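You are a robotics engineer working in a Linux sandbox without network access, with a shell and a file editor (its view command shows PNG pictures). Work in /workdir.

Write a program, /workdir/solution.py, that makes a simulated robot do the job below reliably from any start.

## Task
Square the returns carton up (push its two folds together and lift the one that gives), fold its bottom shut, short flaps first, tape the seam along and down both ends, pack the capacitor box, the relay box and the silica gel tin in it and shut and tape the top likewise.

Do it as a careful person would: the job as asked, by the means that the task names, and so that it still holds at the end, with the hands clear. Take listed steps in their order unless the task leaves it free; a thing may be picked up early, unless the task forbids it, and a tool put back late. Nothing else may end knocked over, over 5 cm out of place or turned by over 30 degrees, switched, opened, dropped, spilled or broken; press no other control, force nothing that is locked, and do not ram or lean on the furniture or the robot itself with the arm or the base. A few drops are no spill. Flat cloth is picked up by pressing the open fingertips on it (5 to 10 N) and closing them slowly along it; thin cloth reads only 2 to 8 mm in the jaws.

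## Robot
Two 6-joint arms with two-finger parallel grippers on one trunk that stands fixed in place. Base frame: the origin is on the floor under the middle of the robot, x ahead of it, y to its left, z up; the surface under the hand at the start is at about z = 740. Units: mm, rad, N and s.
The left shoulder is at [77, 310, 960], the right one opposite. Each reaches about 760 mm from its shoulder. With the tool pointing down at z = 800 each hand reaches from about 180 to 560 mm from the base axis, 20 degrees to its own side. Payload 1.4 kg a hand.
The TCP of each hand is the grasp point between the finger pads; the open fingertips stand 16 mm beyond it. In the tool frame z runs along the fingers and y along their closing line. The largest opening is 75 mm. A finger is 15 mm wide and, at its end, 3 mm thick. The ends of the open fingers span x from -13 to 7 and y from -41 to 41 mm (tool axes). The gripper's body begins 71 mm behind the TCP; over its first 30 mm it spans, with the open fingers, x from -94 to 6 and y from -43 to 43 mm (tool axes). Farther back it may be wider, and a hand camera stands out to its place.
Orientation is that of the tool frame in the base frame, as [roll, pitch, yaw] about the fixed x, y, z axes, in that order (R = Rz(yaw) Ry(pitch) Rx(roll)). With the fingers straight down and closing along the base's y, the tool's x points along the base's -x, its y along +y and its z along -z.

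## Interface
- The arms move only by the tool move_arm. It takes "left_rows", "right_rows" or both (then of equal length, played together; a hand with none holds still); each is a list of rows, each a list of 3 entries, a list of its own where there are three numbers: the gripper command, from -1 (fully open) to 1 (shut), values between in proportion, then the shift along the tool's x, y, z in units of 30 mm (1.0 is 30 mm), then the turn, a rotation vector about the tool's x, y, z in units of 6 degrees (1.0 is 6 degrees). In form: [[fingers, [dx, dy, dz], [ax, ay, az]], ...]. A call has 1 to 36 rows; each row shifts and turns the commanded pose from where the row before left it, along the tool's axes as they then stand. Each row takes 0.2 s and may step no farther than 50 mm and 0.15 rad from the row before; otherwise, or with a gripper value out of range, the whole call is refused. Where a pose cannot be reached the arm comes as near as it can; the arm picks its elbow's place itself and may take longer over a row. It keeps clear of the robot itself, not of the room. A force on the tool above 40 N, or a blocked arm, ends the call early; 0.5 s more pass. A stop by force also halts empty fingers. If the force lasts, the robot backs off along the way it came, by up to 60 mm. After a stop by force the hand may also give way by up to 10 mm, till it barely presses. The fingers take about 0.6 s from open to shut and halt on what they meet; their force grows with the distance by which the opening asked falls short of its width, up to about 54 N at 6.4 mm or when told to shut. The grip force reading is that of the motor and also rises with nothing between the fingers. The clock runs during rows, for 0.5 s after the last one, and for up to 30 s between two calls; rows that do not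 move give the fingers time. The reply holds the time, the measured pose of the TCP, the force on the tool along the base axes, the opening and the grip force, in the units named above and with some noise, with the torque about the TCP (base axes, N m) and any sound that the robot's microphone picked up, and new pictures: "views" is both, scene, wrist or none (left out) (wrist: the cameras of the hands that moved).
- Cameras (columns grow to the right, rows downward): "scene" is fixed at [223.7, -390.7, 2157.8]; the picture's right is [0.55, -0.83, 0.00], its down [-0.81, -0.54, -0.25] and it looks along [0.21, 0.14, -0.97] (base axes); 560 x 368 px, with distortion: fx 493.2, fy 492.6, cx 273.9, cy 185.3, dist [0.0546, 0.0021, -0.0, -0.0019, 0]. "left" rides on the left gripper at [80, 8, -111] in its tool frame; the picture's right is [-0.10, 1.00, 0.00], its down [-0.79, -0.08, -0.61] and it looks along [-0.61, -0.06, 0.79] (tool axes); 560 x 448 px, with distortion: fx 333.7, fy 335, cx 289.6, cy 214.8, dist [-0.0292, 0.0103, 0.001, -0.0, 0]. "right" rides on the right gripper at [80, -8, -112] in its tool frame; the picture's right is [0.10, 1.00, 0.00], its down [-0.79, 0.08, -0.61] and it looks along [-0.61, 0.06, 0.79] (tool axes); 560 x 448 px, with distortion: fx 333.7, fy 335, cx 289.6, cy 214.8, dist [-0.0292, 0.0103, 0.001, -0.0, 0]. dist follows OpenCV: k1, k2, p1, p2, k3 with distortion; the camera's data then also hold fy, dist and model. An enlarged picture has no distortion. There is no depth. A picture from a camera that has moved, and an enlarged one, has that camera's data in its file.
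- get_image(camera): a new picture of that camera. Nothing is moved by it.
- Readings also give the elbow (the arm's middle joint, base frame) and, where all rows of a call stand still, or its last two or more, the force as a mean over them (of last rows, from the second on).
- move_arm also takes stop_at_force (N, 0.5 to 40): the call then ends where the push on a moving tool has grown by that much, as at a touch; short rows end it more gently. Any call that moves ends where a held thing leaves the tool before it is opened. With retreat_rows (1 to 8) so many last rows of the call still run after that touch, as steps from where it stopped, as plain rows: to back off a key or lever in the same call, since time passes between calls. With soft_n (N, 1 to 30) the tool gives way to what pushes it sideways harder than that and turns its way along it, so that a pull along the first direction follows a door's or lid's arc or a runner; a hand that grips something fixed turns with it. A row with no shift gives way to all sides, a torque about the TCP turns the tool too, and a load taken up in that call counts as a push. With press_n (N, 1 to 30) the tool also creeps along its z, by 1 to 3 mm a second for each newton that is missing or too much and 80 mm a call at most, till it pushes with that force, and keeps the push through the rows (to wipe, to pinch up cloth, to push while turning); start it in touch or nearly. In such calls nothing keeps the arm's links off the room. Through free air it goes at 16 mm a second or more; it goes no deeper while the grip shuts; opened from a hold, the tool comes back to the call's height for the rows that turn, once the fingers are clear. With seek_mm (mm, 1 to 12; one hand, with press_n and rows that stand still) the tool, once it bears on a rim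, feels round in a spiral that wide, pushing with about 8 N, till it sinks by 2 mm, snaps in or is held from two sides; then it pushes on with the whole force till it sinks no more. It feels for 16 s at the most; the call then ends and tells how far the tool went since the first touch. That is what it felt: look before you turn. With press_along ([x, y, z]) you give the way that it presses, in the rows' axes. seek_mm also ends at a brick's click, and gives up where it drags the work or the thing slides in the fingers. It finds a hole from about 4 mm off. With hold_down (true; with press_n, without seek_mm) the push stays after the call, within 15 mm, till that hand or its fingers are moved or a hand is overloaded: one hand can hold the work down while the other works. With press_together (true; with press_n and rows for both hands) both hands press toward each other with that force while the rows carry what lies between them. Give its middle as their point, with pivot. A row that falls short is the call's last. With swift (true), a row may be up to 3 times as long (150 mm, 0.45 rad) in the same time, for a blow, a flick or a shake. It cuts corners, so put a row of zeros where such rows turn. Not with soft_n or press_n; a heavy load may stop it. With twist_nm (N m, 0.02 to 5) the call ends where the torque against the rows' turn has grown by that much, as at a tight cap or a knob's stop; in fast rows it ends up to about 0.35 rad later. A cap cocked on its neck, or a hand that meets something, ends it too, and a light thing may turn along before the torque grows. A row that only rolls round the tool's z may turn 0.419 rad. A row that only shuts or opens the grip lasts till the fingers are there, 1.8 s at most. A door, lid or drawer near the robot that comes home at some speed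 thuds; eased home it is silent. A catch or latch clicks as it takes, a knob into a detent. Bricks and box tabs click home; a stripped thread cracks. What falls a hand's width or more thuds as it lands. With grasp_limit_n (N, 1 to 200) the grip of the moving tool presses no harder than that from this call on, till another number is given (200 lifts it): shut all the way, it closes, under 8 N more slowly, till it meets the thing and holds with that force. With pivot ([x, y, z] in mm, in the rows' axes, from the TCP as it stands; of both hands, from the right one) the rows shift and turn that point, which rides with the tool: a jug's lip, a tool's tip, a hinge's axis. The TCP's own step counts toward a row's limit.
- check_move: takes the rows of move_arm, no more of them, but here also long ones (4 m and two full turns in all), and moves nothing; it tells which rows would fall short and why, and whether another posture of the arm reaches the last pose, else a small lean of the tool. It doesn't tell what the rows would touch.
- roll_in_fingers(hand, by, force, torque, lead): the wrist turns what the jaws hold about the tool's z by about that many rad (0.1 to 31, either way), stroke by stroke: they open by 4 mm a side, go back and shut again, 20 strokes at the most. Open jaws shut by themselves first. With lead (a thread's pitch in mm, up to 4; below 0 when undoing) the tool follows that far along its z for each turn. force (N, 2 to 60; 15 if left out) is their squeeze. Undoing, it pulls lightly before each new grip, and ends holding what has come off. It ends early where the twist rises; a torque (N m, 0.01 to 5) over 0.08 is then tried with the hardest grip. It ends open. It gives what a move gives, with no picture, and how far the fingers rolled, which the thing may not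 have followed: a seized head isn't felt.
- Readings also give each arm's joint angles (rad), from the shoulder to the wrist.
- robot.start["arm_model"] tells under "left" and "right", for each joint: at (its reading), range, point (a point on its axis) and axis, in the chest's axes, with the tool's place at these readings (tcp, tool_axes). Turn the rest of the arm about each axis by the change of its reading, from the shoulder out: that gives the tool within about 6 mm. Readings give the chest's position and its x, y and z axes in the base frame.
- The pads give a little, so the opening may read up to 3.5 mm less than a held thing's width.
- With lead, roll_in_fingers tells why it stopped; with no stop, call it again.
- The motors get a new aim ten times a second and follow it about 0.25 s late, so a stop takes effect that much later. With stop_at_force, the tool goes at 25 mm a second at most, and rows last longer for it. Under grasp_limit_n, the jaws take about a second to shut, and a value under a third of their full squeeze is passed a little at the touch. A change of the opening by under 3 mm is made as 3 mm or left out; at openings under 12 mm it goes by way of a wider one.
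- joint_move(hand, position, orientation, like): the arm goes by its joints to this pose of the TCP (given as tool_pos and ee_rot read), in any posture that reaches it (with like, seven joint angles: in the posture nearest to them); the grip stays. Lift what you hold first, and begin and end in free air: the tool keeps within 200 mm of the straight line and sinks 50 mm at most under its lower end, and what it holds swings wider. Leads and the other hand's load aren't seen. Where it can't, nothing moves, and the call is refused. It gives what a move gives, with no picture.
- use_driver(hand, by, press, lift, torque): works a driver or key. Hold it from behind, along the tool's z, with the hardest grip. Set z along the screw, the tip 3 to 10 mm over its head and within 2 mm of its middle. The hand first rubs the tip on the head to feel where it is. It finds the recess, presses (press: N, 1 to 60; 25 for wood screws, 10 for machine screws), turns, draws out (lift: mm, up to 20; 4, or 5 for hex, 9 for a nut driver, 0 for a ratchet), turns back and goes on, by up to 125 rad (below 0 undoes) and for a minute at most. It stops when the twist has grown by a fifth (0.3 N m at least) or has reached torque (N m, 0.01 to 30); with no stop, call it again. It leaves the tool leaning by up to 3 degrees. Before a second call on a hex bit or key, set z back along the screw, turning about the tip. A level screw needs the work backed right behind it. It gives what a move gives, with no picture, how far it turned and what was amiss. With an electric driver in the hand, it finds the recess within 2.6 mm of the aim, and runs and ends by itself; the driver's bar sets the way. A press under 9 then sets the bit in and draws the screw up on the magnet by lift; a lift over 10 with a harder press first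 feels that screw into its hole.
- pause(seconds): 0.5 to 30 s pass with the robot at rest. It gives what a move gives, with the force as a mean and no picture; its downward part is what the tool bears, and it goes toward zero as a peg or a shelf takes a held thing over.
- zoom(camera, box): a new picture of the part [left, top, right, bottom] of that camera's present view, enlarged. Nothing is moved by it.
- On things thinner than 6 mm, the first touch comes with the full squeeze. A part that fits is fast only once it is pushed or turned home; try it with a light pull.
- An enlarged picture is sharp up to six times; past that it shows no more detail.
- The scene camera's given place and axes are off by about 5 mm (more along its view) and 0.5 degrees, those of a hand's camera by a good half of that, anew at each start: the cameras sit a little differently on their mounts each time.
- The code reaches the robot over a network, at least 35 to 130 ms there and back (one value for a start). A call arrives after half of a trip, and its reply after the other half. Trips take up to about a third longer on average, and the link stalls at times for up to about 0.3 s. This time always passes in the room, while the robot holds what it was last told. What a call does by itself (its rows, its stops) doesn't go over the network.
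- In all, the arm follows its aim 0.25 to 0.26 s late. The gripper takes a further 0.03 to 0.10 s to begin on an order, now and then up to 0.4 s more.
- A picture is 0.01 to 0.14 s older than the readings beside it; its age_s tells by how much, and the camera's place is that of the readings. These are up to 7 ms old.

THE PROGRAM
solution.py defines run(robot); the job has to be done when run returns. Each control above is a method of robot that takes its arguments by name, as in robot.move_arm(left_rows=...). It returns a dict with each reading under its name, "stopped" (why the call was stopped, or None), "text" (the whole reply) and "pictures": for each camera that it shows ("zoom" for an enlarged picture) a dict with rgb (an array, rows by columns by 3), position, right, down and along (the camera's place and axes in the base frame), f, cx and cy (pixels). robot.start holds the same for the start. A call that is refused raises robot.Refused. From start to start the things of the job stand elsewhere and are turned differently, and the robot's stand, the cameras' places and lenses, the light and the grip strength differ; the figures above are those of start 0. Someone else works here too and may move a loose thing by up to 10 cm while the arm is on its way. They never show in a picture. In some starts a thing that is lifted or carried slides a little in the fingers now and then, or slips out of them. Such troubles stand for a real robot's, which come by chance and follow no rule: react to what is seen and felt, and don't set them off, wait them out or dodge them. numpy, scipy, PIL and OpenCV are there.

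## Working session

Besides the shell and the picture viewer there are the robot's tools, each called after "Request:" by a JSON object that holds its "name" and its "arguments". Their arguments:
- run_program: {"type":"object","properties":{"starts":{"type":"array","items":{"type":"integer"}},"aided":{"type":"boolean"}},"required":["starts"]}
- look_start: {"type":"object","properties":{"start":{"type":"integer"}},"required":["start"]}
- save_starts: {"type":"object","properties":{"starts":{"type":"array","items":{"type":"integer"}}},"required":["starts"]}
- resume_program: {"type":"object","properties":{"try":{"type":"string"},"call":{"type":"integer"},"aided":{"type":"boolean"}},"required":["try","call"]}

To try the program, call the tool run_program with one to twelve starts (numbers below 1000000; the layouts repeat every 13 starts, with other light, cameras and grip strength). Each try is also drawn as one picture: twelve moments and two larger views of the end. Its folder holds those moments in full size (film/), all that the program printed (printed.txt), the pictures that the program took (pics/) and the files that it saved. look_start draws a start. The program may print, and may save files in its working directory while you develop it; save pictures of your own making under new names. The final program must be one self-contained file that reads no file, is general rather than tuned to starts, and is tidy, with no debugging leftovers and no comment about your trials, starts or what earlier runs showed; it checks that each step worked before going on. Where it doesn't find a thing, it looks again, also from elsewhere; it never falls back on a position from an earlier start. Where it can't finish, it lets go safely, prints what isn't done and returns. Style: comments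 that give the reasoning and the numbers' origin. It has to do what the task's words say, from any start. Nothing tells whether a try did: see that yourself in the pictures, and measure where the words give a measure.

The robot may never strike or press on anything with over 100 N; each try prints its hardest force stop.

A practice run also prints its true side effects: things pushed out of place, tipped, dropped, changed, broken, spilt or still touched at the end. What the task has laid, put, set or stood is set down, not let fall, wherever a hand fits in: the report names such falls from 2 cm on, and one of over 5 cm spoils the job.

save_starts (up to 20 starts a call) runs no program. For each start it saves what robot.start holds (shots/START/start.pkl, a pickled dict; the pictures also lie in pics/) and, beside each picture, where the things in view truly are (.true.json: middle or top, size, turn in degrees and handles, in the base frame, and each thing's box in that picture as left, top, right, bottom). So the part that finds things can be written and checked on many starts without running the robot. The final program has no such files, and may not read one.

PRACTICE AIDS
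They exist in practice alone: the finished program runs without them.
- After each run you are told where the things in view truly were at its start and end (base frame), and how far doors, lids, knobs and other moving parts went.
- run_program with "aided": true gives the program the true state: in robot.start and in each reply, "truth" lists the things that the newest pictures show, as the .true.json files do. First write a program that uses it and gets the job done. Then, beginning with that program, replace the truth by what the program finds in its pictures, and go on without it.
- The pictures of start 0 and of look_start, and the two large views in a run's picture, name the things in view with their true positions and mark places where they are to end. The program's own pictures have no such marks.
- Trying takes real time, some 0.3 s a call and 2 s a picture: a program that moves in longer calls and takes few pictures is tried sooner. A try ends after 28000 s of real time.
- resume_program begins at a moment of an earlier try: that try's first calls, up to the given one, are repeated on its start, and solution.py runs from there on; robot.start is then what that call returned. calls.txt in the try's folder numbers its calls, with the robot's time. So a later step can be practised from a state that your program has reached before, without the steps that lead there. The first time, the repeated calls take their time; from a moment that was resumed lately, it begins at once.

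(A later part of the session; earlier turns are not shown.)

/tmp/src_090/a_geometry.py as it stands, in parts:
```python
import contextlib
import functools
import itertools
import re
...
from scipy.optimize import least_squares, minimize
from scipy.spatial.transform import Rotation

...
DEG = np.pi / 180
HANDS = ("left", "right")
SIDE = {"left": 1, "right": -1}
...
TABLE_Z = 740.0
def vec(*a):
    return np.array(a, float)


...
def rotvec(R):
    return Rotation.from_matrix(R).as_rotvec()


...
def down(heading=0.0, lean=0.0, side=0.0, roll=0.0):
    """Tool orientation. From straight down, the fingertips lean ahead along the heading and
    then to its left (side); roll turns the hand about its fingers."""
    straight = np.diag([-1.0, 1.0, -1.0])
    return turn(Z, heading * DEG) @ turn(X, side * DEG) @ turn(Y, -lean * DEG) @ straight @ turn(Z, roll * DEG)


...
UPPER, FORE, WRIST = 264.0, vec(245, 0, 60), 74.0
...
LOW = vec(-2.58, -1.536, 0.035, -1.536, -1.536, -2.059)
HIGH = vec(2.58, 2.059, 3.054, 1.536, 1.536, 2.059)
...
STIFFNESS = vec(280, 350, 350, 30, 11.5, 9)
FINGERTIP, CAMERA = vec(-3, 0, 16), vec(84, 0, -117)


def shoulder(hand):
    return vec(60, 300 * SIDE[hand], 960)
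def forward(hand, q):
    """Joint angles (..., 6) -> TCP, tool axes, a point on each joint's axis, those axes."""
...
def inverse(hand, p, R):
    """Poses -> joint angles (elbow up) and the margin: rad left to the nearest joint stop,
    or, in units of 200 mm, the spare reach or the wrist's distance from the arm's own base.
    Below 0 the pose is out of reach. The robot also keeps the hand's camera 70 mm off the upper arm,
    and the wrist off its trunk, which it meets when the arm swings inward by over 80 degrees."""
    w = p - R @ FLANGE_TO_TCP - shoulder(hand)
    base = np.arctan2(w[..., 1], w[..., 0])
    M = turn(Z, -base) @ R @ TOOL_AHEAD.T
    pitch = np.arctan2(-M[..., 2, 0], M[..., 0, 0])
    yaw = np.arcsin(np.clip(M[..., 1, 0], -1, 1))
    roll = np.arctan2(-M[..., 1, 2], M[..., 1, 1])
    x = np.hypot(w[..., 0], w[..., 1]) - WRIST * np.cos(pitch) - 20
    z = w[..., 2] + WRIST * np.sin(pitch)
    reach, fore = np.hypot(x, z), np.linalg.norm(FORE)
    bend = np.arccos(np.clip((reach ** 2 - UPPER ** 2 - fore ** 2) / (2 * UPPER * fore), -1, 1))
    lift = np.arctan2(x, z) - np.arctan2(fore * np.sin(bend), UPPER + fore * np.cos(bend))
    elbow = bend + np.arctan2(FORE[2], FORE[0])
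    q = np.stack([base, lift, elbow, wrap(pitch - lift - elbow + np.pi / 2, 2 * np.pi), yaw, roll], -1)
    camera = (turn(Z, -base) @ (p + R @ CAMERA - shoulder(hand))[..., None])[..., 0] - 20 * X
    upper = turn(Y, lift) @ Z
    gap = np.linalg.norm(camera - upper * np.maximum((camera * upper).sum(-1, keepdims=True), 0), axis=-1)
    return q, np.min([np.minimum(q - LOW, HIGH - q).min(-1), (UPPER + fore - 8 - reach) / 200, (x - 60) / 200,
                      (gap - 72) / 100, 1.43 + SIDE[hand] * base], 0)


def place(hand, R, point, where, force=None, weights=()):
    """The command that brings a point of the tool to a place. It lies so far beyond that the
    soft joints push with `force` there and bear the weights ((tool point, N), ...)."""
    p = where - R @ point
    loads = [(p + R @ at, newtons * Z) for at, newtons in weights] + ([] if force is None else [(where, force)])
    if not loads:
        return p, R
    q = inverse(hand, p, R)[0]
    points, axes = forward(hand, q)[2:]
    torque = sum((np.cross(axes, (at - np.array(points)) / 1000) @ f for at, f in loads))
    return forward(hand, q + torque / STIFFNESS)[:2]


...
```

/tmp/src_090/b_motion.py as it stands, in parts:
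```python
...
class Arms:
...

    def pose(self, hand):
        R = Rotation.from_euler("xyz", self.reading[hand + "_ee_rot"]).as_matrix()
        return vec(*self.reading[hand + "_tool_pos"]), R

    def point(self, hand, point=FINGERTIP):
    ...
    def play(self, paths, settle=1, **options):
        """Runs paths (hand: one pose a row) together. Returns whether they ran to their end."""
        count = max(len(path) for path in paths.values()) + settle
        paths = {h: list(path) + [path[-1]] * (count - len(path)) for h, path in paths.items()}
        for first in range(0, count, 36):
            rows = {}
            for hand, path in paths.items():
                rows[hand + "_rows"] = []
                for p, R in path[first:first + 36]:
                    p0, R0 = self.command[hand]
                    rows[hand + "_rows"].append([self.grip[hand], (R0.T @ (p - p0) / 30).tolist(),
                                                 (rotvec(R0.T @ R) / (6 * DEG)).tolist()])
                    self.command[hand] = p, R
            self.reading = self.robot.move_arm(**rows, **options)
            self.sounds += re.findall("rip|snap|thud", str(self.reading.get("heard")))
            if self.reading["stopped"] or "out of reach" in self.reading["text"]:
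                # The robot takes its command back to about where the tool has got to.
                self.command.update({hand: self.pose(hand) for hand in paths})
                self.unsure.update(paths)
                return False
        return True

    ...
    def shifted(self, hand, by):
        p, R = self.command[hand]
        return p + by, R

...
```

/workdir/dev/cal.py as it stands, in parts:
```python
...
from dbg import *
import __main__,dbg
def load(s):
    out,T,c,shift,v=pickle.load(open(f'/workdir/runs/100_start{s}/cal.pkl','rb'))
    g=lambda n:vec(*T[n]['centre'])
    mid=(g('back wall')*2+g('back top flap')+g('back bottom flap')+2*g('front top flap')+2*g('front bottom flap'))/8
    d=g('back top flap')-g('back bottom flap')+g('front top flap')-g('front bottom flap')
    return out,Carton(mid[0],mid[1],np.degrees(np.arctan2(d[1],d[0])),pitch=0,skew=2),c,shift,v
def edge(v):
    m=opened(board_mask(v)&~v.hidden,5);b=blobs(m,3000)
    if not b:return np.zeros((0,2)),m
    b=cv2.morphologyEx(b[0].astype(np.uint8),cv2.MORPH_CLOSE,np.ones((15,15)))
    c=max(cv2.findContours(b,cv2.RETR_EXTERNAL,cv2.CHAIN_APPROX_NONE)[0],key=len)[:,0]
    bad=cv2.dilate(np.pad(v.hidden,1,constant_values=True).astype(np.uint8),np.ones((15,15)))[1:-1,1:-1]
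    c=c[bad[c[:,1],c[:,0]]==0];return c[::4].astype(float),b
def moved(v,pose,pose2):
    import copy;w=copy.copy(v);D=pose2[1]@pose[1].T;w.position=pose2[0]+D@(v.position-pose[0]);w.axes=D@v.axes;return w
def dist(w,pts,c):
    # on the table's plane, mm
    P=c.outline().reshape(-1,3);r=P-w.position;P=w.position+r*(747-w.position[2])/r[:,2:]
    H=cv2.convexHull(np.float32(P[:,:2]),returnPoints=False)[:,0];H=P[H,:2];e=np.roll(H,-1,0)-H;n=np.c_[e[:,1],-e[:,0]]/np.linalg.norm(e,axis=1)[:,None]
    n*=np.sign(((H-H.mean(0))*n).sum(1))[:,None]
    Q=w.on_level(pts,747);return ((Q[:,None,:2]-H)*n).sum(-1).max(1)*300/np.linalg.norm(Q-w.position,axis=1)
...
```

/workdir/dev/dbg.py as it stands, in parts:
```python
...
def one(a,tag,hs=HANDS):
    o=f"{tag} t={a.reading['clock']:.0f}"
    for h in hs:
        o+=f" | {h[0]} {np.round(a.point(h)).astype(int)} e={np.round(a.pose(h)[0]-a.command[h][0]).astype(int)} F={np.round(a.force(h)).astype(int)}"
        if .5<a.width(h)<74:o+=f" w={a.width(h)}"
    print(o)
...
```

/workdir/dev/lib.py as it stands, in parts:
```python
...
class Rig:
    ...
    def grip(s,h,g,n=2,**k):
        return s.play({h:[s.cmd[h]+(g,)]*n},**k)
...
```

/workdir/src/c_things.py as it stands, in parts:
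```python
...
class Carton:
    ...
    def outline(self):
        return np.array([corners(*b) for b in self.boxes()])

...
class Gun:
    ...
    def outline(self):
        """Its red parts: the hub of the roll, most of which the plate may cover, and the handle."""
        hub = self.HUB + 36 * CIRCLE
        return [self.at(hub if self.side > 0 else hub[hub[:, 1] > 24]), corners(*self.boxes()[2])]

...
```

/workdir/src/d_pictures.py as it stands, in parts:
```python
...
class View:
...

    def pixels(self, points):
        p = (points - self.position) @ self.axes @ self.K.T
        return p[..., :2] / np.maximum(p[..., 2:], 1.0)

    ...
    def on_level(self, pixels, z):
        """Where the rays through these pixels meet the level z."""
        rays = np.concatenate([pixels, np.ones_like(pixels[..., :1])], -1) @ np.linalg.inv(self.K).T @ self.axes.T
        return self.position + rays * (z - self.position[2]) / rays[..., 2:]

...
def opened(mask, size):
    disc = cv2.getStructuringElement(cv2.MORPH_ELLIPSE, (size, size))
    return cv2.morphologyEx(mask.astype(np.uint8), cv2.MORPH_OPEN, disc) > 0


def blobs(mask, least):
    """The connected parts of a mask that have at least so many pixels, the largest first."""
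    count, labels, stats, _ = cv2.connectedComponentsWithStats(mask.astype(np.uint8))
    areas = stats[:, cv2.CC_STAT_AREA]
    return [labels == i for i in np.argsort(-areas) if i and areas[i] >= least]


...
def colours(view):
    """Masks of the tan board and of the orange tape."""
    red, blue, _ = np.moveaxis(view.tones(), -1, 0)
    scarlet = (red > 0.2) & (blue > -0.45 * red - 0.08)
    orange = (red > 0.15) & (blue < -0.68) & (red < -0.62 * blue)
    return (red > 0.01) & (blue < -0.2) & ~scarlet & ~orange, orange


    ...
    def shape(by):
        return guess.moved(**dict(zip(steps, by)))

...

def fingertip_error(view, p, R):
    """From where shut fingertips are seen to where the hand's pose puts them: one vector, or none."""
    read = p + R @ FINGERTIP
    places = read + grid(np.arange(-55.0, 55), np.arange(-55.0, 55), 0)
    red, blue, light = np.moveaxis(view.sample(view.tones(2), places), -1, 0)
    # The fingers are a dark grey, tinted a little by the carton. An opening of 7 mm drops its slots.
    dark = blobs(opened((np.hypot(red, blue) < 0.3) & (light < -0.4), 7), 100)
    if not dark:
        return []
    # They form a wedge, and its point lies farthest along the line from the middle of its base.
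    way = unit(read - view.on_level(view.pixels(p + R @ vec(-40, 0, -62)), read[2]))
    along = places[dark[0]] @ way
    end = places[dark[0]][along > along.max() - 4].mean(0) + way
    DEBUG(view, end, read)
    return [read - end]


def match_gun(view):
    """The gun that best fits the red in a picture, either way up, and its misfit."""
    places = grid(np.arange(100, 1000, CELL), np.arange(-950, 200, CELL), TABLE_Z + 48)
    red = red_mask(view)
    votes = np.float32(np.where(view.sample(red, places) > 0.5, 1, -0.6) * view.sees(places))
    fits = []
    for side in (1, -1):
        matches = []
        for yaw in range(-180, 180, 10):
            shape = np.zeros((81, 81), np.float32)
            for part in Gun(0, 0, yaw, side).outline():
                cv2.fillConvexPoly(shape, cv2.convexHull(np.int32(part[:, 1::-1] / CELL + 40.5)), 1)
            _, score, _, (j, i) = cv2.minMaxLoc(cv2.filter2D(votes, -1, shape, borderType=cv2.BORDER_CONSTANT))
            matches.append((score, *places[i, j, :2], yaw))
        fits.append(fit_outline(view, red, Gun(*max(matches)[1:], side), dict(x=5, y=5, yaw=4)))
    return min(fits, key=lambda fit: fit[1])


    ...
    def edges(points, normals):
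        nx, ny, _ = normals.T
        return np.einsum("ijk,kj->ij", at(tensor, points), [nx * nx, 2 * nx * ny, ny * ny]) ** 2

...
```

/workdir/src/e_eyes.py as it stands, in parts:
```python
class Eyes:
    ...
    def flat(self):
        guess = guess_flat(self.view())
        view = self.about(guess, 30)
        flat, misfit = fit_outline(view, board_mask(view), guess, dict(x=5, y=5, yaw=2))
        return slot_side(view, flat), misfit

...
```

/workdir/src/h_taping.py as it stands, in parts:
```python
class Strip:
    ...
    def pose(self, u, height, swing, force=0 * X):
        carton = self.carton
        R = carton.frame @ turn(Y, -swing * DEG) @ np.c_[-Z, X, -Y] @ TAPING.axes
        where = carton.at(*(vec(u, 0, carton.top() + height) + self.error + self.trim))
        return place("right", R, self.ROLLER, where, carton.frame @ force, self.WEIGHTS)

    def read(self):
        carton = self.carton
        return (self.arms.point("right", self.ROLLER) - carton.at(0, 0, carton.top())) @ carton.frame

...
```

View /tmp/c105.png

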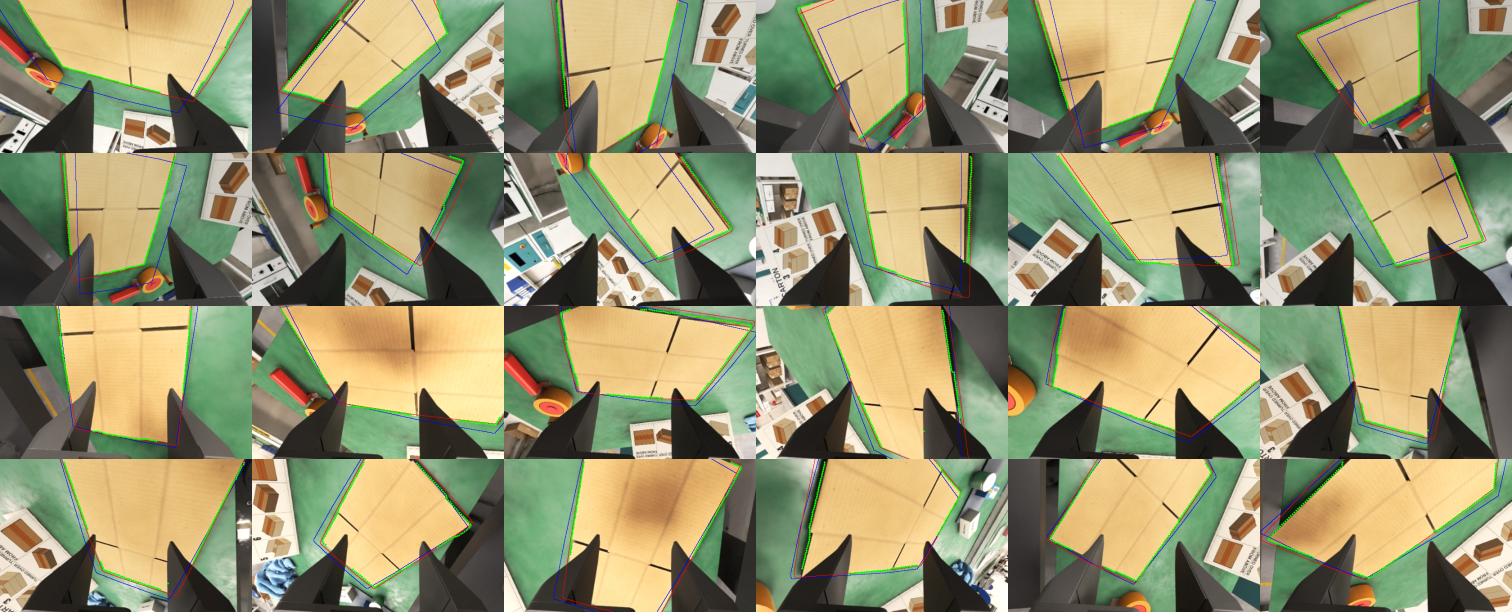

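```bash
cd /workdir; python3 - <<'EOF'
import re
s=open('dev/cal.py').read()
s=s.replace("""    mid=(g('back wall')*2+g('back top flap')+g('back bottom flap')+2*g('front top flap')+2*g('front bottom flap'))/8
    d=g('back top flap')-g('back bottom flap')+g('front top flap')-g('front bottom flap')
""","""    for x in pickle.loads(pickle.dumps(__import__('json').load(open(glob.glob(f'/workdir/runs/100_start{s}/pics/000_scene.true.json')[0])))) if 0 else []:pass
    mid={104:(484.5,-225),105:(377.8,-204),106:(470,-228.5),108:(417,-358),109:(475.5,-214.3),112:(431.5,-309.2)}[s]
    d={104:(340,-158),105:(338,-162),106:(368,-75),108:(372,-54),109:(374,30),112:(374,-14)}[s]
""")
open('dev/cal.py','w').write(s)
EOF
cat > dev/cal2.py <<'EOF'
from cal import *
import multiprocessing as mp
def grav(hand,q):
    p,R,pts,ax=forward(hand,q);pts=np.array(pts);ax=np.array(ax)
    W=[((pts[1]+pts[2])/2,15,2),((pts[2]+pts[3])/2,10,3),(pts[3],4,3),(pts[4],4,4),(p+R@vec(-44,0,-100),7,6)]
    t=np.zeros(6)
    for at,w,n in W:t[:n]+=(np.cross(ax,(at-pts)/1000)@(-w*Z))[:n]
    return t
def tool(pose,x):
    return pose[0]+pose[1]@x[:3],pose[1]@Rotation.from_rotvec(x[3:]*DEG).as_matrix()
MODELS={'joint':(6,lambda h,q,x:forward(h,q+x*DEG)[:2],[.3]*6),
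 'tool':(6,lambda h,q,x:tool(forward(h,q)[:2],x),[.1]*3+[.3]*3),
 'joint+cam':(12,lambda h,q,x:tool(forward(h,q+x[:6]*DEG)[:2],x[6:]),[.3]*6+[.5]*3+[3]*3),
 'joint+tool':(12,lambda h,q,x:tool(forward(h,q+x[:6]*DEG)[:2],x[6:]),[.3]*6+[.1]*3+[.3]*3),
 'joint+cam+sag':(17,lambda h,q,x:tool(forward(h,q+x[:6]*DEG+np.r_[0,x[12:]]*grav(h,q)*vec(1,.2,.2,1,1,3)*DEG)[:2],x[6:12]),[.3]*6+[.5]*3+[3]*3+[.5]*5),
 'joint+cam+scale':(18,lambda h,q,x:tool(forward(h,q+x[:6]*DEG+x[12:]*(q-vec(0,.5,1,.5,0,0))*DEG)[:2],x[6:12]),[.3]*6+[.5]*3+[3]*3+[.5]*6),
}
def one_(a):
    s,hand=a;out,true,c,shift,sv=load(s);o=f'{s} {hand}'
    data=[(v,inverse(hand,*pose)[0],edge(v)[0]) for h,v,pose,q,_ in out if h==hand];data=[d for d in data if len(d[2])]
    for name,(n,f,w) in MODELS.items():
        def res(x):return [dist(moved(v,forward(hand,q)[:2],f(hand,q,x[:-1])),pts,true)-x[-1] for v,q,pts in data]
        r=least_squares(lambda x:np.r_[np.concatenate(res(x)),x[:-1]*w*3],np.zeros(n+1),loss='soft_l1',f_scale=1.5)
        e=np.abs(np.concatenate(res(r.x)));o+=f'\n   {name:16s} {np.median(e):.2f} {np.percentile(e,80):.2f} '+' '.join(f'{v:.1f}' for v in r.x)
    return o
if __name__=='__main__':
    for o in mp.Pool(6).map(one_,[(s,h) for s in(104,105,106,108,109,112) for h in HANDS]):print(o)
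EOF
export OMP_NUM_THREADS=1; nproc; cd dev; time python3 cal2.py
```

```text
1
104 left
   joint            1.09 2.02 0.9 0.9 -0.4 -0.0 -2.0 -1.3 -4.5
   tool             3.00 6.12 17.0 -1.3 -22.5 0.6 -0.5 -2.1 5.9
   joint+cam        0.70 1.64 0.8 1.8 -1.5 0.4 -2.0 -1.2 4.3 0.2 -10.5 -0.0 -0.1 -0.0 -2.0
   joint+tool       0.71 1.64 0.8 1.9 -1.5 0.4 -2.0 -0.6 4.6 -0.3 -10.8 -0.1 -0.2 -0.6 -1.9
   joint+cam+sag    0.66 1.52 1.0 -0.3 -0.7 -0.1 -2.2 -1.1 3.1 0.2 -6.8 -0.2 0.1 -0.0 0.4 0.6 0.3 1.2 0.0 -1.4
   joint+cam+scale  0.73 1.36 1.4 0.5 -0.5 -0.2 -2.2 -1.1 4.0 0.1 -7.8 -0.2 -0.1 -0.0 0.5 1.2 0.9 0.9 -0.0 -0.2 -1.0
104 right
   joint            1.55 3.56 -1.0 -1.7 1.0 0.3 0.3 2.7 1.2
   tool             2.36 4.16 3.5 -1.0 -8.2 -0.5 -0.8 2.8 2.3
   joint+cam        1.06 2.13 -1.1 -0.5 0.2 0.5 0.3 2.5 2.5 -2.1 -3.9 -0.3 -1.1 0.0 2.0
   joint+tool       1.05 2.15 -1.1 -0.5 0.2 0.5 0.3 1.2 2.9 -1.1 -4.4 -0.3 -1.1 1.4 2.1
   joint+cam+sag    1.01 1.89 -1.0 0.6 -0.8 0.5 0.2 2.6 2.3 -2.3 -4.3 -0.5 -1.2 0.0 -0.3 0.5 -0.3 -0.4 0.0 1.4
   joint+cam+scale  0.99 1.92 -1.0 0.4 -0.7 0.6 0.3 2.6 3.0 -2.2 -5.9 -0.4 -1.1 0.0 -0.3 -0.5 0.0 0.2 0.1 0.1 1.6
105 left
   joint            2.50 4.85 -2.1 -0.4 0.7 -5.7 -0.0 -1.1 -6.6
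   tool             15.25 29.83 -26.6 3.9 34.2 3.8 -4.6 -8.1 -17.6
   joint+cam        1.34 2.52 -2.0 2.1 -2.3 -4.5 0.2 -1.2 10.8 1.6 -26.2 0.3 -0.7 -0.0 0.0
   joint+tool       1.33 2.53 -2.0 2.1 -2.4 -4.5 0.2 -0.5 11.6 1.1 -26.8 0.3 -0.8 -0.7 0.2
   joint+cam+sag    0.80 1.69 -1.7 -3.0 2.4 -6.6 -0.3 -0.6 2.6 2.1 -11.3 0.2 -0.3 -0.0 0.7 0.3 -0.5 1.6 0.0 -1.3
   joint+cam+scale  0.77 1.59 -1.4 -2.2 3.7 -7.3 -0.3 -0.6 1.0 1.8 -8.6 0.2 -0.2 -0.0 0.4 0.7 -0.5 -0.1 -0.5 -0.0 -1.8
105 right
   joint            1.91 3.69 -0.1 -0.0 0.2 -1.1 0.1 3.5 -3.9
   tool             3.35 6.31 8.9 -3.9 -0.8 -1.2 -2.1 3.4 -1.9
   joint+cam        1.15 2.23 0.0 -0.0 0.4 -1.3 0.1 3.1 9.5 -4.7 -9.9 -0.4 -1.0 0.0 0.5
   joint+tool       1.14 2.23 0.0 -0.0 0.3 -1.2 0.1 1.3 10.0 -3.0 -10.1 -0.4 -1.0 1.9 0.6
   joint+cam+sag    1.06 2.06 -0.2 -1.9 1.5 -2.0 0.2 2.7 8.3 -4.7 -11.7 -0.4 -0.7 0.0 0.7 0.2 0.7 -0.8 0.0 0.9
   joint+cam+scale  1.08 1.95 -0.0 -0.8 3.8 -3.4 0.2 2.9 5.4 -5.0 -13.5 -0.5 -0.7 0.0 -0.3 -0.6 -1.0 -0.4 0.8 -0.1 -1.0
106 left
   joint            1.57 3.24 1.2 1.5 -1.3 3.8 0.0 3.2 1.1
   tool             9.19 21.90 31.3 -15.0 -51.4 -4.9 3.6 4.4 17.0
   joint+cam        1.08 2.34 1.2 0.8 -0.4 3.2 0.2 3.0 0.0 -2.8 6.3 -0.1 0.1 0.0 0.2
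   joint+tool       1.08 2.34 1.2 0.8 -0.4 3.2 0.2 1.3 0.0 -1.6 6.6 -0.1 0.1 1.7 0.2
   joint+cam+sag    0.89 2.02 1.2 1.1 -0.1 4.0 0.3 2.9 1.5 -2.6 8.0 0.1 0.2 0.0 -0.0 -1.7 1.6 1.8 0.0 0.4
   joint+cam+scale  0.84 1.79 2.5 -0.0 -2.3 5.2 0.3 2.9 2.5 -2.9 10.3 -0.0 0.2 0.0 1.5 2.0 2.0 0.9 -0.2 -0.1 1.9
106 right
   joint            1.58 3.34 -1.2 -0.5 -0.5 1.0 2.5 -0.0 0.3
   tool             4.44 10.62 17.3 -8.8 -21.9 -2.6 -1.8 -0.2 10.1
   joint+cam        1.23 2.69 -1.2 -0.5 -0.2 0.7 2.5 -0.3 2.0 -4.6 0.5 -0.8 -0.7 0.0 0.6
   joint+tool       1.23 2.69 -1.2 -0.5 -0.2 0.7 2.5 -0.3 2.2 -4.7 0.5 -0.9 -0.7 0.0 0.7
   joint+cam+sag    1.03 2.08 -1.1 0.7 -1.4 0.3 2.5 -0.1 3.7 -3.9 -2.5 -0.8 -1.0 0.0 -0.1 1.0 -0.2 -1.8 0.0 0.5
   joint+cam+scale  0.97 1.92 -1.1 0.9 -0.5 -0.1 2.5 -0.2 3.6 -3.8 -4.7 -0.7 -1.0 0.0 -0.6 -0.7 -0.2 0.2 0.8 0.2 0.2
108 left
   joint            1.54 3.43 1.5 1.2 -1.5 3.8 -0.7 -0.6 -2.3
   tool             3.26 9.72 -5.3 1.1 -15.0 -4.0 1.2 -2.1 1.6
   joint+cam        0.91 2.46 1.4 0.7 0.2 1.8 -1.0 -0.8 -2.7 -0.2 -2.9 -0.7 -0.1 -0.0 -1.5
   joint+tool       0.90 2.45 1.4 0.7 0.2 1.8 -1.0 -0.4 -2.6 -0.5 -3.1 -0.7 -0.1 -0.4 -1.5
   joint+cam+sag    0.93 2.37 1.4 -0.8 -0.4 1.6 -1.1 -0.7 -2.6 -0.1 -1.1 -0.8 -0.1 -0.0 0.3 1.2 0.3 1.0 -0.0 -0.9
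   joint+cam+scale  0.95 2.20 2.9 -1.4 0.8 1.7 -1.1 -0.7 -0.1 -0.9 -3.1 -1.0 -0.3 0.0 1.5 2.9 2.5 2.3 0.4 0.1 1.3
108 right
   joint            1.66 3.37 -0.7 -0.4 -0.6 0.7 2.2 -0.5 0.5
   tool             5.52 13.25 9.4 1.2 -20.2 -0.9 -1.3 1.0 8.1
   joint+cam        1.29 2.73 -0.9 -0.4 -0.6 0.6 2.4 -0.9 2.0 -2.6 0.4 -0.1 -0.5 0.0 0.9
   joint+tool       1.29 2.71 -0.9 -0.4 -0.6 0.6 2.4 -0.6 2.3 -3.0 0.5 -0.1 -0.5 -0.3 0.9
   joint+cam+sag    0.96 1.95 -0.7 0.6 0.1 1.1 2.2 -0.9 3.1 -2.3 -2.0 -0.1 -0.6 0.0 0.1 -1.8 1.4 -1.7 0.0 1.4
   joint+cam+scale  0.88 1.97 -0.9 1.2 -1.8 1.7 2.2 -0.9 2.5 -2.0 -2.8 -0.1 -0.6 0.0 -0.5 -0.5 -0.3 -0.9 0.5 0.0 0.7
109 left
   joint            1.70 3.59 -0.6 0.6 -0.7 2.2 3.9 3.9 0.2
   tool             7.80 16.38 12.7 -8.1 -32.7 -6.1 1.4 8.0 9.9
   joint+cam        1.05 2.24 -0.4 0.5 -0.6 2.0 3.4 4.6 -0.3 1.4 1.0 -0.5 -0.2 -0.0 -0.1
   joint+tool       1.05 2.23 -0.4 0.5 -0.6 2.0 3.3 2.8 -0.5 2.8 1.3 -0.5 -0.2 1.8 -0.2
   joint+cam+sag    1.01 1.93 -0.4 0.1 -0.2 2.4 3.4 4.6 0.5 2.0 2.4 -0.3 -0.1 -0.0 0.1 -1.0 1.2 1.3 0.0 0.4
   joint+cam+scale  0.91 1.82 0.7 -0.5 -1.8 3.5 3.4 4.6 1.3 1.6 4.6 -0.4 -0.1 -0.0 1.4 1.7 1.5 0.6 -0.0 -0.2 1.6
109 right
   joint            2.50 6.28 -0.8 -1.5 0.7 0.2 0.2 0.7 1.9
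   tool             2.82 6.42 -5.8 2.2 0.9 -0.3 0.0 1.3 -1.2
   joint+cam        2.14 5.71 -0.4 -1.0 0.4 0.3 -0.2 0.9 -0.3 -0.2 1.6 -0.6 -0.5 0.0 0.9
   joint+tool       2.13 5.71 -0.4 -1.0 0.4 0.3 -0.2 0.4 -0.3 0.0 2.2 -0.6 -0.6 0.4 0.8
   joint+cam+sag    1.61 3.91 -0.3 4.9 -2.9 1.1 -0.2 0.8 -1.8 1.3 -7.1 -0.5 -0.2 -0.0 -1.3 0.3 -1.3 -4.7 0.0 -0.7
   joint+cam+scale  1.76 3.92 -0.2 3.4 -4.6 1.9 -0.2 0.8 0.9 2.1 -9.3 -0.3 -0.1 -0.0 -1.2 -0.9 0.6 0.5 0.9 0.2 0.1
112 left
   joint            0.97 2.14 0.3 0.5 0.1 -0.1 0.4 2.4 -1.8
   tool             2.17 4.43 0.3 3.9 -1.4 -0.9 -0.4 3.1 0.2
   joint+cam        0.83 1.62 0.4 1.1 -0.8 0.4 0.3 2.5 2.3 1.0 -3.6 -0.0 -0.5 -0.0 -0.8
   joint+tool       0.82 1.62 0.4 1.1 -0.9 0.5 0.3 1.4 2.6 1.9 -4.1 -0.0 -0.5 1.1 -0.6
   joint+cam+sag    0.82 1.56 0.3 0.1 -0.7 0.4 0.3 2.5 2.6 1.5 -1.3 0.1 -0.4 -0.0 0.2 0.0 0.8 1.5 0.0 -0.4
   joint+cam+scale  0.75 1.48 1.8 -0.5 -0.5 1.0 0.4 2.4 3.3 1.1 0.7 -0.0 -0.5 -0.0 1.6 1.5 1.2 0.7 0.1 -0.1 0.8
112 right
   joint            2.29 6.27 -0.6 0.9 -1.0 0.3 1.8 0.2 -5.8
   tool             5.28 13.42 4.4 -5.5 9.3 -2.6 -2.2 0.0 -7.3
   joint+cam        2.23 6.00 -0.5 1.4 -1.8 0.7 1.6 0.3 9.2 -0.4 -13.8 -0.4 -0.1 0.0 -0.5
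   joint+tool       2.29 6.10 -0.5 1.4 -1.8 0.7 1.6 0.1 9.9 -0.4 -14.7 -0.4 -0.1 0.2 -0.2
   joint+cam+sag    1.75 8.08 -0.4 3.4 -2.8 1.2 1.7 0.0 16.8 0.1 -22.3 -0.2 -0.1 -0.0 -0.8 -0.3 0.0 -0.8 0.0 1.6
   joint+cam+scale  1.75 7.60 -0.6 3.0 -5.1 2.3 1.6 -0.1 17.3 -0.4 -21.1 -0.3 -0.1 0.0 -0.7 -0.0 0.7 -0.1 -0.2 -0.0 1.5
real	1m40.941s
user	3m16.740s
sys	0m0.472s
```

```bash
cd /workdir; export OMP_NUM_THREADS=1; python3 dev/cal.py >/dev/null; python3 -c "
import cv2,numpy as np
a=[cv2.imread(f'/tmp/c{s}.png') for s in (109,112,108)];h=a[0].shape[0]//2
cv2.imwrite('/tmp/a.png',np.vstack([a[0][h:],a[1][h:],a[2][:h]]))"
```

```text
(no output)
```

View /tmp/a.png

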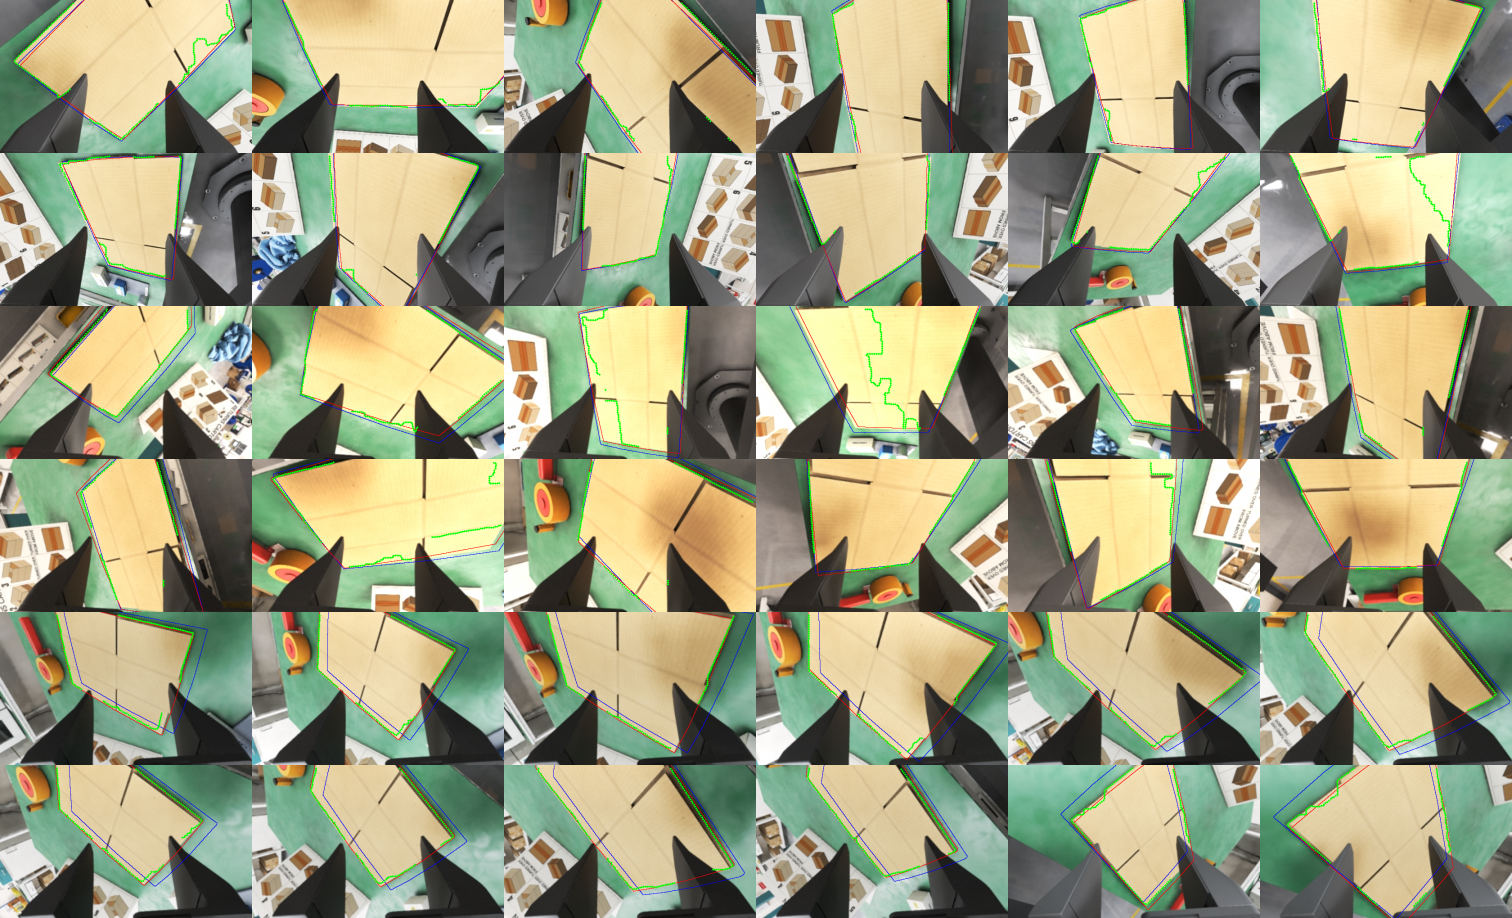

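```bash
cd /workdir; cp -r src /tmp/src_100; python3 - <<'EOF'
import sys; sys.path.insert(0,'dev'); from sub import *
sub('a_geometry.py','''FINGERTIP, CAMERA = vec(-3, 0, 16), vec(84, 0, -117)
''','''FINGERTIP, CAMERA = vec(-3, 0, 16), vec(84, 0, -117)
# How much farther each joint is turned than its motor reads. It is measured at the start of the job.
JOINT_ERRORS = {hand: np.zeros(6) for hand in HANDS}
''')
sub('a_geometry.py','''    return q, np.min([np.minimum(q - LOW, HIGH - q).min(-1), (UPPER''','''    motors = q - JOINT_ERRORS[hand]
    return q, np.min([np.minimum(motors - LOW, HIGH - motors).min(-1), (UPPER''')
sub('a_geometry.py','''def place(hand, R, point''','''def corrected(hand, pose, by):
    """The pose that the tool gets to when the joints turn on by these angles."""
    q = inverse(hand, *pose)[0]
    (p0, p1), (R0, R1) = forward(hand, np.array([q, q + by]))[:2]
    return p1 + pose[0] - p0, R1


def place(hand, R, point''')
sub('b_motion.py','''    def pose(self, hand):
        R = Rotation.from_euler("xyz", self.reading[hand + "_ee_rot"]).as_matrix()
        return vec(*self.reading[hand + "_tool_pos"]), R
''','''    def as_read(self, hand):
        return vec(*self.reading[hand + "_tool_pos"]), Rotation.from_euler("xyz", self.reading[hand + "_ee_rot"]).as_matrix()

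    def pose(self, hand):
        return corrected(hand, self.as_read(hand), JOINT_ERRORS[hand])

    def correct(self, hand, errors):
        self.command[hand] = corrected(hand, self.command[hand], errors - JOINT_ERRORS[hand])
        JOINT_ERRORS[hand] = errors
''')
sub('b_motion.py','''                rows[hand + "_rows"] = []
                for p, R in path[first:first + 36]:
                    p0, R0 = self.command[hand]
                    rows[hand + "_rows"].append([self.grip[hand], (R0.T @ (p - p0) / 30).tolist(),
                                                 (rotvec(R0.T @ R) / (6 * DEG)).tolist()])
                    self.command[hand] = p, R
''','''                part = path[first:first + 36]
                told = [corrected(hand, pose, -JOINT_ERRORS[hand]) for pose in (self.command[hand], *part)]
                rows[hand + "_rows"] = [[self.grip[hand], (R0.T @ (p - p0) / 30).tolist(), (rotvec(R0.T @ R) / (6 * DEG)).tolist()]
                                        for (p0, R0), (p, R) in zip(told, told[1:])]
                self.command[hand] = part[-1]
''')
sub('b_motion.py','''        p, R = self.command[hand]
        self.unsure.remove(hand)''','''        p, R = corrected(hand, self.command[hand], -JOINT_ERRORS[hand])
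        self.unsure.remove(hand)''')
sub('d_pictures.py','''    def pixels(self, points):''','''    def carried(self, start, end):
        """The same picture, with its camera taken along from one pose of the hand to another."""
        view, R = copy.copy(self), end[1] @ start[1].T
        view.position, view.axes = end[0] + R @ (self.position - start[0]), R @ self.axes
        return view

    def pixels(self, points):''')
sub('a_geometry.py','import contextlib\n','import contextlib\nimport copy\n')
cut('d_pictures.py','def fingertip_error','def match_gun','''def board_edge(view):
    """Pixels along the outline of the flat carton in a hand's picture, where strong light bleaches
    the board to a pale yellow. Only those count that lie on a sharp edge and on the convex hull."""
    tones = view.tones()
    red, blue, light = np.moveaxis(tones, -1, 0)
    board = colours(view)[0] | (light > 5.35) & (red > -0.012) & (blue < -0.06)
    patches = blobs(opened(board & ~view.hidden, 5), 3000)
    if not patches:
        return np.zeros((0, 2))
    patch = np.any(patches, 0)
    hull = cv2.fillConvexPoly(np.zeros(patch.shape, np.uint8), cv2.convexHull(cv2.findNonZero(np.uint8(patch))), 1)
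    clear = cv2.erode(np.uint8(~view.hidden), np.ones((15, 15)), borderValue=0) > 0
    sharp = np.linalg.norm(np.gradient(tones, axis=(0, 1)), axis=(0, 3)) > 0.02
    rim = patch & (cv2.erode(np.uint8(patch), np.ones((3, 3))) == 0) & (cv2.erode(hull, np.ones((7, 7))) == 0)
    return np.argwhere(rim & clear & sharp)[::5, ::-1].astype(float)


def outside(view, pixels, points):
    """How far pixels lie outside the outline of a flat convex solid, in pixels, more or less."""
    rays, places = points - view.position, view.on_level(pixels, TABLE_Z)
    shadow = (view.position + rays * (TABLE_Z - view.position[2]) / rays[:, 2:])[:, :2]
    sides = ConvexHull(shadow).equations
    return (places[:, :2] @ sides[:, :2].T + sides[:, 2]).max(1) * view.K[0, 0] / np.linalg.norm(places - view.position, axis=1)


def fit_joints(shots, flat):
    """The joint errors that make the flat carton fit the hands' pictures ({hand: [(view, pose as read)]}),
    and the carton where the hands find it. Gives also the median misfit, in pixels."""
    # How large the unknowns usually are: of each arm the joints' errors and its camera's shift and turn,
    # as fitted to many pictures; the scene camera's error in x, y and yaw; the blur of the edges.
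    usual = np.r_[2 * (1.2, 0.8, 0.8, 2.5, 2.2, 2.3, 3, 3, 3, 0.35, 0.35, 0.35), 12, 12, 0.6, 1]
    data = [(i, hand, view, pose, inverse(hand, *pose)[0], board_edge(view)) for i, hand in enumerate(HANDS) for view, pose in shots[hand]]

    def misfits(unknowns):
        arms, (x, y, yaw, blur) = unknowns[:24].reshape(2, 4, 3), unknowns[24:]
        points = flat.moved(x=x, y=y, yaw=yaw).outline().reshape(-1, 3)
        for i, hand, view, pose, q, edge in data:
            p, R = forward(hand, q + arms[i, :2].ravel() * DEG)[:2]
            mounted = p + R @ arms[i, 2], R @ Rotation.from_rotvec(arms[i, 3] * DEG).as_matrix()
            yield outside(view.carried(pose, mounted), edge, points) - blur

    def cost(scaled, within):
        # Neighbouring pixels share their errors, so that some 60 of them tell as much as one.
        misfit = np.concatenate(list(misfits(scaled * usual)))
        return np.r_[0.13 * misfit / np.sqrt(1 + (misfit / within) ** 2), scaled]

    scaled = 0 * usual
    for within in (40, 10, 3):
        scaled = least_squares(cost, scaled, args=[within], ftol=1e-3, max_nfev=8).x
    found = scaled * usual
    errors = {hand: found[12 * i:12 * i + 6] * DEG for i, hand in enumerate(HANDS)}
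    return errors, flat.moved(x=found[24], y=found[25]), np.median(np.abs(np.concatenate([[99], *misfits(found)])))


''')
sub('a_geometry.py','from scipy.spatial.transform','from scipy.spatial import ConvexHull\nfrom scipy.spatial.transform')
EOF
cat > dev/cal3.py <<'EOF'
from cal import *
import time
def lands(s):
    # (hand, read pose) at landings on the table in run 090
    o=[];f=open(f'/workdir/runs/090_start{s}/log.pkl','rb');R=[]
    try:
        while 1:R.append(pickle.load(f)[-1])
    except EOFError:pass
    L=open(f'/workdir/runs/090_start{s}/out.txt').read().split('== 2')[0].split('\n')
    for i,l in enumerate(L):
        m=re.match(r' +land:\d+ STOP t=(\d+) \| (l|r) \[ *(-?\d+) +(-?\d+) +(\d+)',l)
        if m:
            h=HANDS[m[2]=='r'];flat=any('lift_fold' in x for x in L[i:i+7])
            for r in R:
                if abs(r['clock']-int(m[1]))<=.51:
                    P=vec(*r[h+'_tool_pos']),Rotation.from_euler('xyz',r[h+'_ee_rot']).as_matrix()
                    if abs((P[0]+P[1]@FINGERTIP)[2]-int(m[5]))<.6:o.append((h,P,flat));break
    return o
W={h:[(vec(x,y,z),down(hd,l,sd)) for x,y,z in((400,-60*1 if h=='left' else -320,760),(450,-190,930)) for hd,l,sd in((0,10,-30*SIDE[h]),(-60*SIDE[h],40,0),(0,60,0))] for h in HANDS}
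for s in (104,105,106,108,109,112):
    out,true,c,shift,sv=load(s);seen=c.moved(x=-shift[0],y=-shift[1]);print(s,'seen-true',round(seen.x-true.x),round(seen.y-true.y),'old',round(c.x-true.x),round(c.y-true.y))
    ref=None
    for n in (12,6,4):
        shots={}
        for hand in HANDS:
            d=[(v,pose,q) for h,v,pose,q,_ in out if h==hand];q=np.array([x[2] for x in d]);pick=[int(np.abs(q-q.mean(0)).sum(1).argmax())]
            for _ in range(min(n,len(d))-1):pick.append(int(np.min([np.linalg.norm(q-q[i],axis=1) for i in pick],0).argmax()))
            shots[hand]=[d[i][:2] for i in pick]
        t=time.time();E,f,m=fit_joints(shots,seen);tips={h:np.array([corrected(h,P,E[h])[0]-P[0] for P in W[h]]) for h in HANDS};ref=ref or tips
        print(f'  n={n} {time.time()-t:.1f}s mis {m:.2f} carton {f.x-true.x:.1f} {f.y-true.y:.1f}',*[(E[h]/DEG) for h in HANDS],'size',*[np.linalg.norm(tips[h],axis=1).max().round() for h in HANDS],'vs12',*[np.linalg.norm(tips[h]-ref[h],axis=1).max().round(1) for h in HANDS])
        if n==12:print('     lands',*[f"{h[0]}{'T' if fl else 'c'}{(P[0]+P[1]@FINGERTIP)[2]:.0f}>{(Q[0]+Q[1]@FINGERTIP)[2]:.0f}" for h,P,fl in lands(s)[:8] for Q in [corrected(h,P,E[h])]])
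EOF
export OMP_NUM_THREADS=1; cd dev; python3 cal3.py
```

```text
104 seen-true -5 -9 old 3 -1
  n=12 3.5s mis 1.04 carton -0.7 -4.5 [ 0.6  0.8 -0.4 -0.2 -2.1 -0.8] [-1.6 -0.3  0.2  0.5  0.3  2.6] size 9.0 10.0 vs12 0.0 0.0
     lands lc748>747 rc755>755 lT740>739 rT743>744
  n=6 2.6s mis 0.96 carton -0.1 -5.0 [ 0.5  0.3 -0.1 -0.1 -1.9 -0.9] [-1.8 -0.5  0.6  0.1  0.2  2.2] size 5.0 11.0 vs12 3.9 2.3
  n=4 1.8s mis 1.01 carton -0.8 -1.2 [ 0.7 -0.2  0.   0.6 -1.9 -0.3] [-1.3 -0.1  0.1  0.5  0.4  3. ] size 5.0 7.0 vs12 8.4 2.8
105 seen-true -5 3 old 17 7
  n=12 3.9s mis 1.01 carton 11.7 -12.9 [-1.6  0.1 -0.5 -6.3 -0.4  0.3] [-2.5 -0.7 -0.2 -1.2  0.   1.4] size 34.0 20.0 vs12 0.0 0.0
     lands lc748>749 rc750>756 lT727>740 rT761>769 lT727>740 rT742>749
  n=6 2.5s mis 0.99 carton 11.1 -14.0 [-1.8  0.1 -0.5 -6.2 -0.3 -0.2] [-2.2 -0.4 -0.4 -1.3 -0.3  0.6] size 35.0 20.0 vs12 2.6 1.9
  n=4 2.1s mis 0.81 carton 11.8 -9.4 [-1.2 -0.5 -0.3 -5.5 -0.3  0.1] [-1.7 -0.4 -0.5 -1.2 -0.   0.8] size 32.0 16.0 vs12 6.2 5.3
106 seen-true -6 2 old -2 -11
  n=12 3.1s mis 1.11 carton -6.2 5.9 [ 1.   1.1 -0.1  3.5  0.2  2. ] [-0.2 -0.  -0.2  0.9  2.5  0.1] size 25.0 8.0 vs12 0.0 0.0
     lands lc756>747 rc751>754 lT761>744 rT744>744
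  n=6 2.2s mis 0.99 carton -4.5 3.2 [0.9 0.8 0.2 3.1 0.3 2.4] [-0.9 -0.5  0.2  0.5  2.6 -0.2] size 23.0 6.0 vs12 2.2 5.3
  n=4 1.6s mis 0.86 carton -3.1 4.7 [1.1 0.5 0.4 3.2 0.4 2.6] [-0.6 -0.5  0.2  0.4  2.4 -0.1] size 24.0 7.0 vs12 3.8 3.9
108 seen-true 12 -6 old 1 -10
  n=12 3.3s mis 0.94 carton -8.6 -2.4 [ 0.4  0.5  0.3  2.1 -0.7 -1.4] [-1.5  0.2 -0.1  0.5  2.2 -1.6] size 15.0 6.0 vs12 0.0 0.0
     lands lc762>749 rc754>752 lT750>740 rT744>741 lT750>740 rT743>741 lc763>753 rc756>752
  n=6 1.8s mis 0.94 carton -6.3 -2.2 [ 0.5  0.4  0.3  2.2 -0.7 -1.1] [-1.4 -0.3  0.1  0.4  2.3 -1.3] size 15.0 7.0 vs12 2.4 3.2
  n=4 1.5s mis 0.84 carton -6.2 -2.8 [ 0.5  0.4  0.3  2.2 -0.7 -1.2] [-1.5 -0.2 -0.3  0.7  2.3 -1.6] size 14.0 8.0 vs12 2.2 3.6
109 seen-true -3 -8 old 3 -6
  n=12 3.7s mis 0.97 carton -10.5 -1.9 [-1.3  0.5 -0.3  2.2  3.4  3.4] [-0.5 -0.   0.3  0.9 -0.4 -0.4] size 15.0 9.0 vs12 0.0 0.0
     lands lT757>746 rT743>742
  n=6 2.2s mis 0.82 carton -6.5 0.1 [-0.8  0.3 -0.1  2.1  3.2  3.6] [-0.8  0.3 -0.1  0.9 -0.  -0.9] size 14.0 8.0 vs12 5.9 3.0
  n=4 1.9s mis 0.67 carton -4.9 -2.3 [-0.7  0.1  0.1  1.8  3.1  3.7] [-0.5  0.3 -0.2  0.8 -0.7 -0.7] size 13.0 7.0 vs12 6.9 3.6
112 seen-true 4 -3 old 4 -5
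  n=12 3.3s mis 1.09 carton 0.1 1.3 [ 0.4  0.7 -0.1 -0.   0.3  2.2] [-0.6  0.1 -0.7  0.5  1.7 -0.2] size 9.0 5.0 vs12 0.0 0.0
     lands lT749>742 rT743>744
  n=6 1.9s mis 1.08 carton 0.6 1.3 [ 0.4  0.4  0.2 -0.   0.3  2.1] [-0.9 -0.5  0.2 -0.2  1.9 -0.1] size 9.0 6.0 vs12 1.8 4.3
  n=4 2.1s mis 0.91 carton 3.1 1.3 [ 0.6  0.1  0.4 -0.   0.2  2.4] [-1.  -0.5 -0.2  0.1  1.8  0.1] size 10.0 7.0 vs12 4.7 3.7
```

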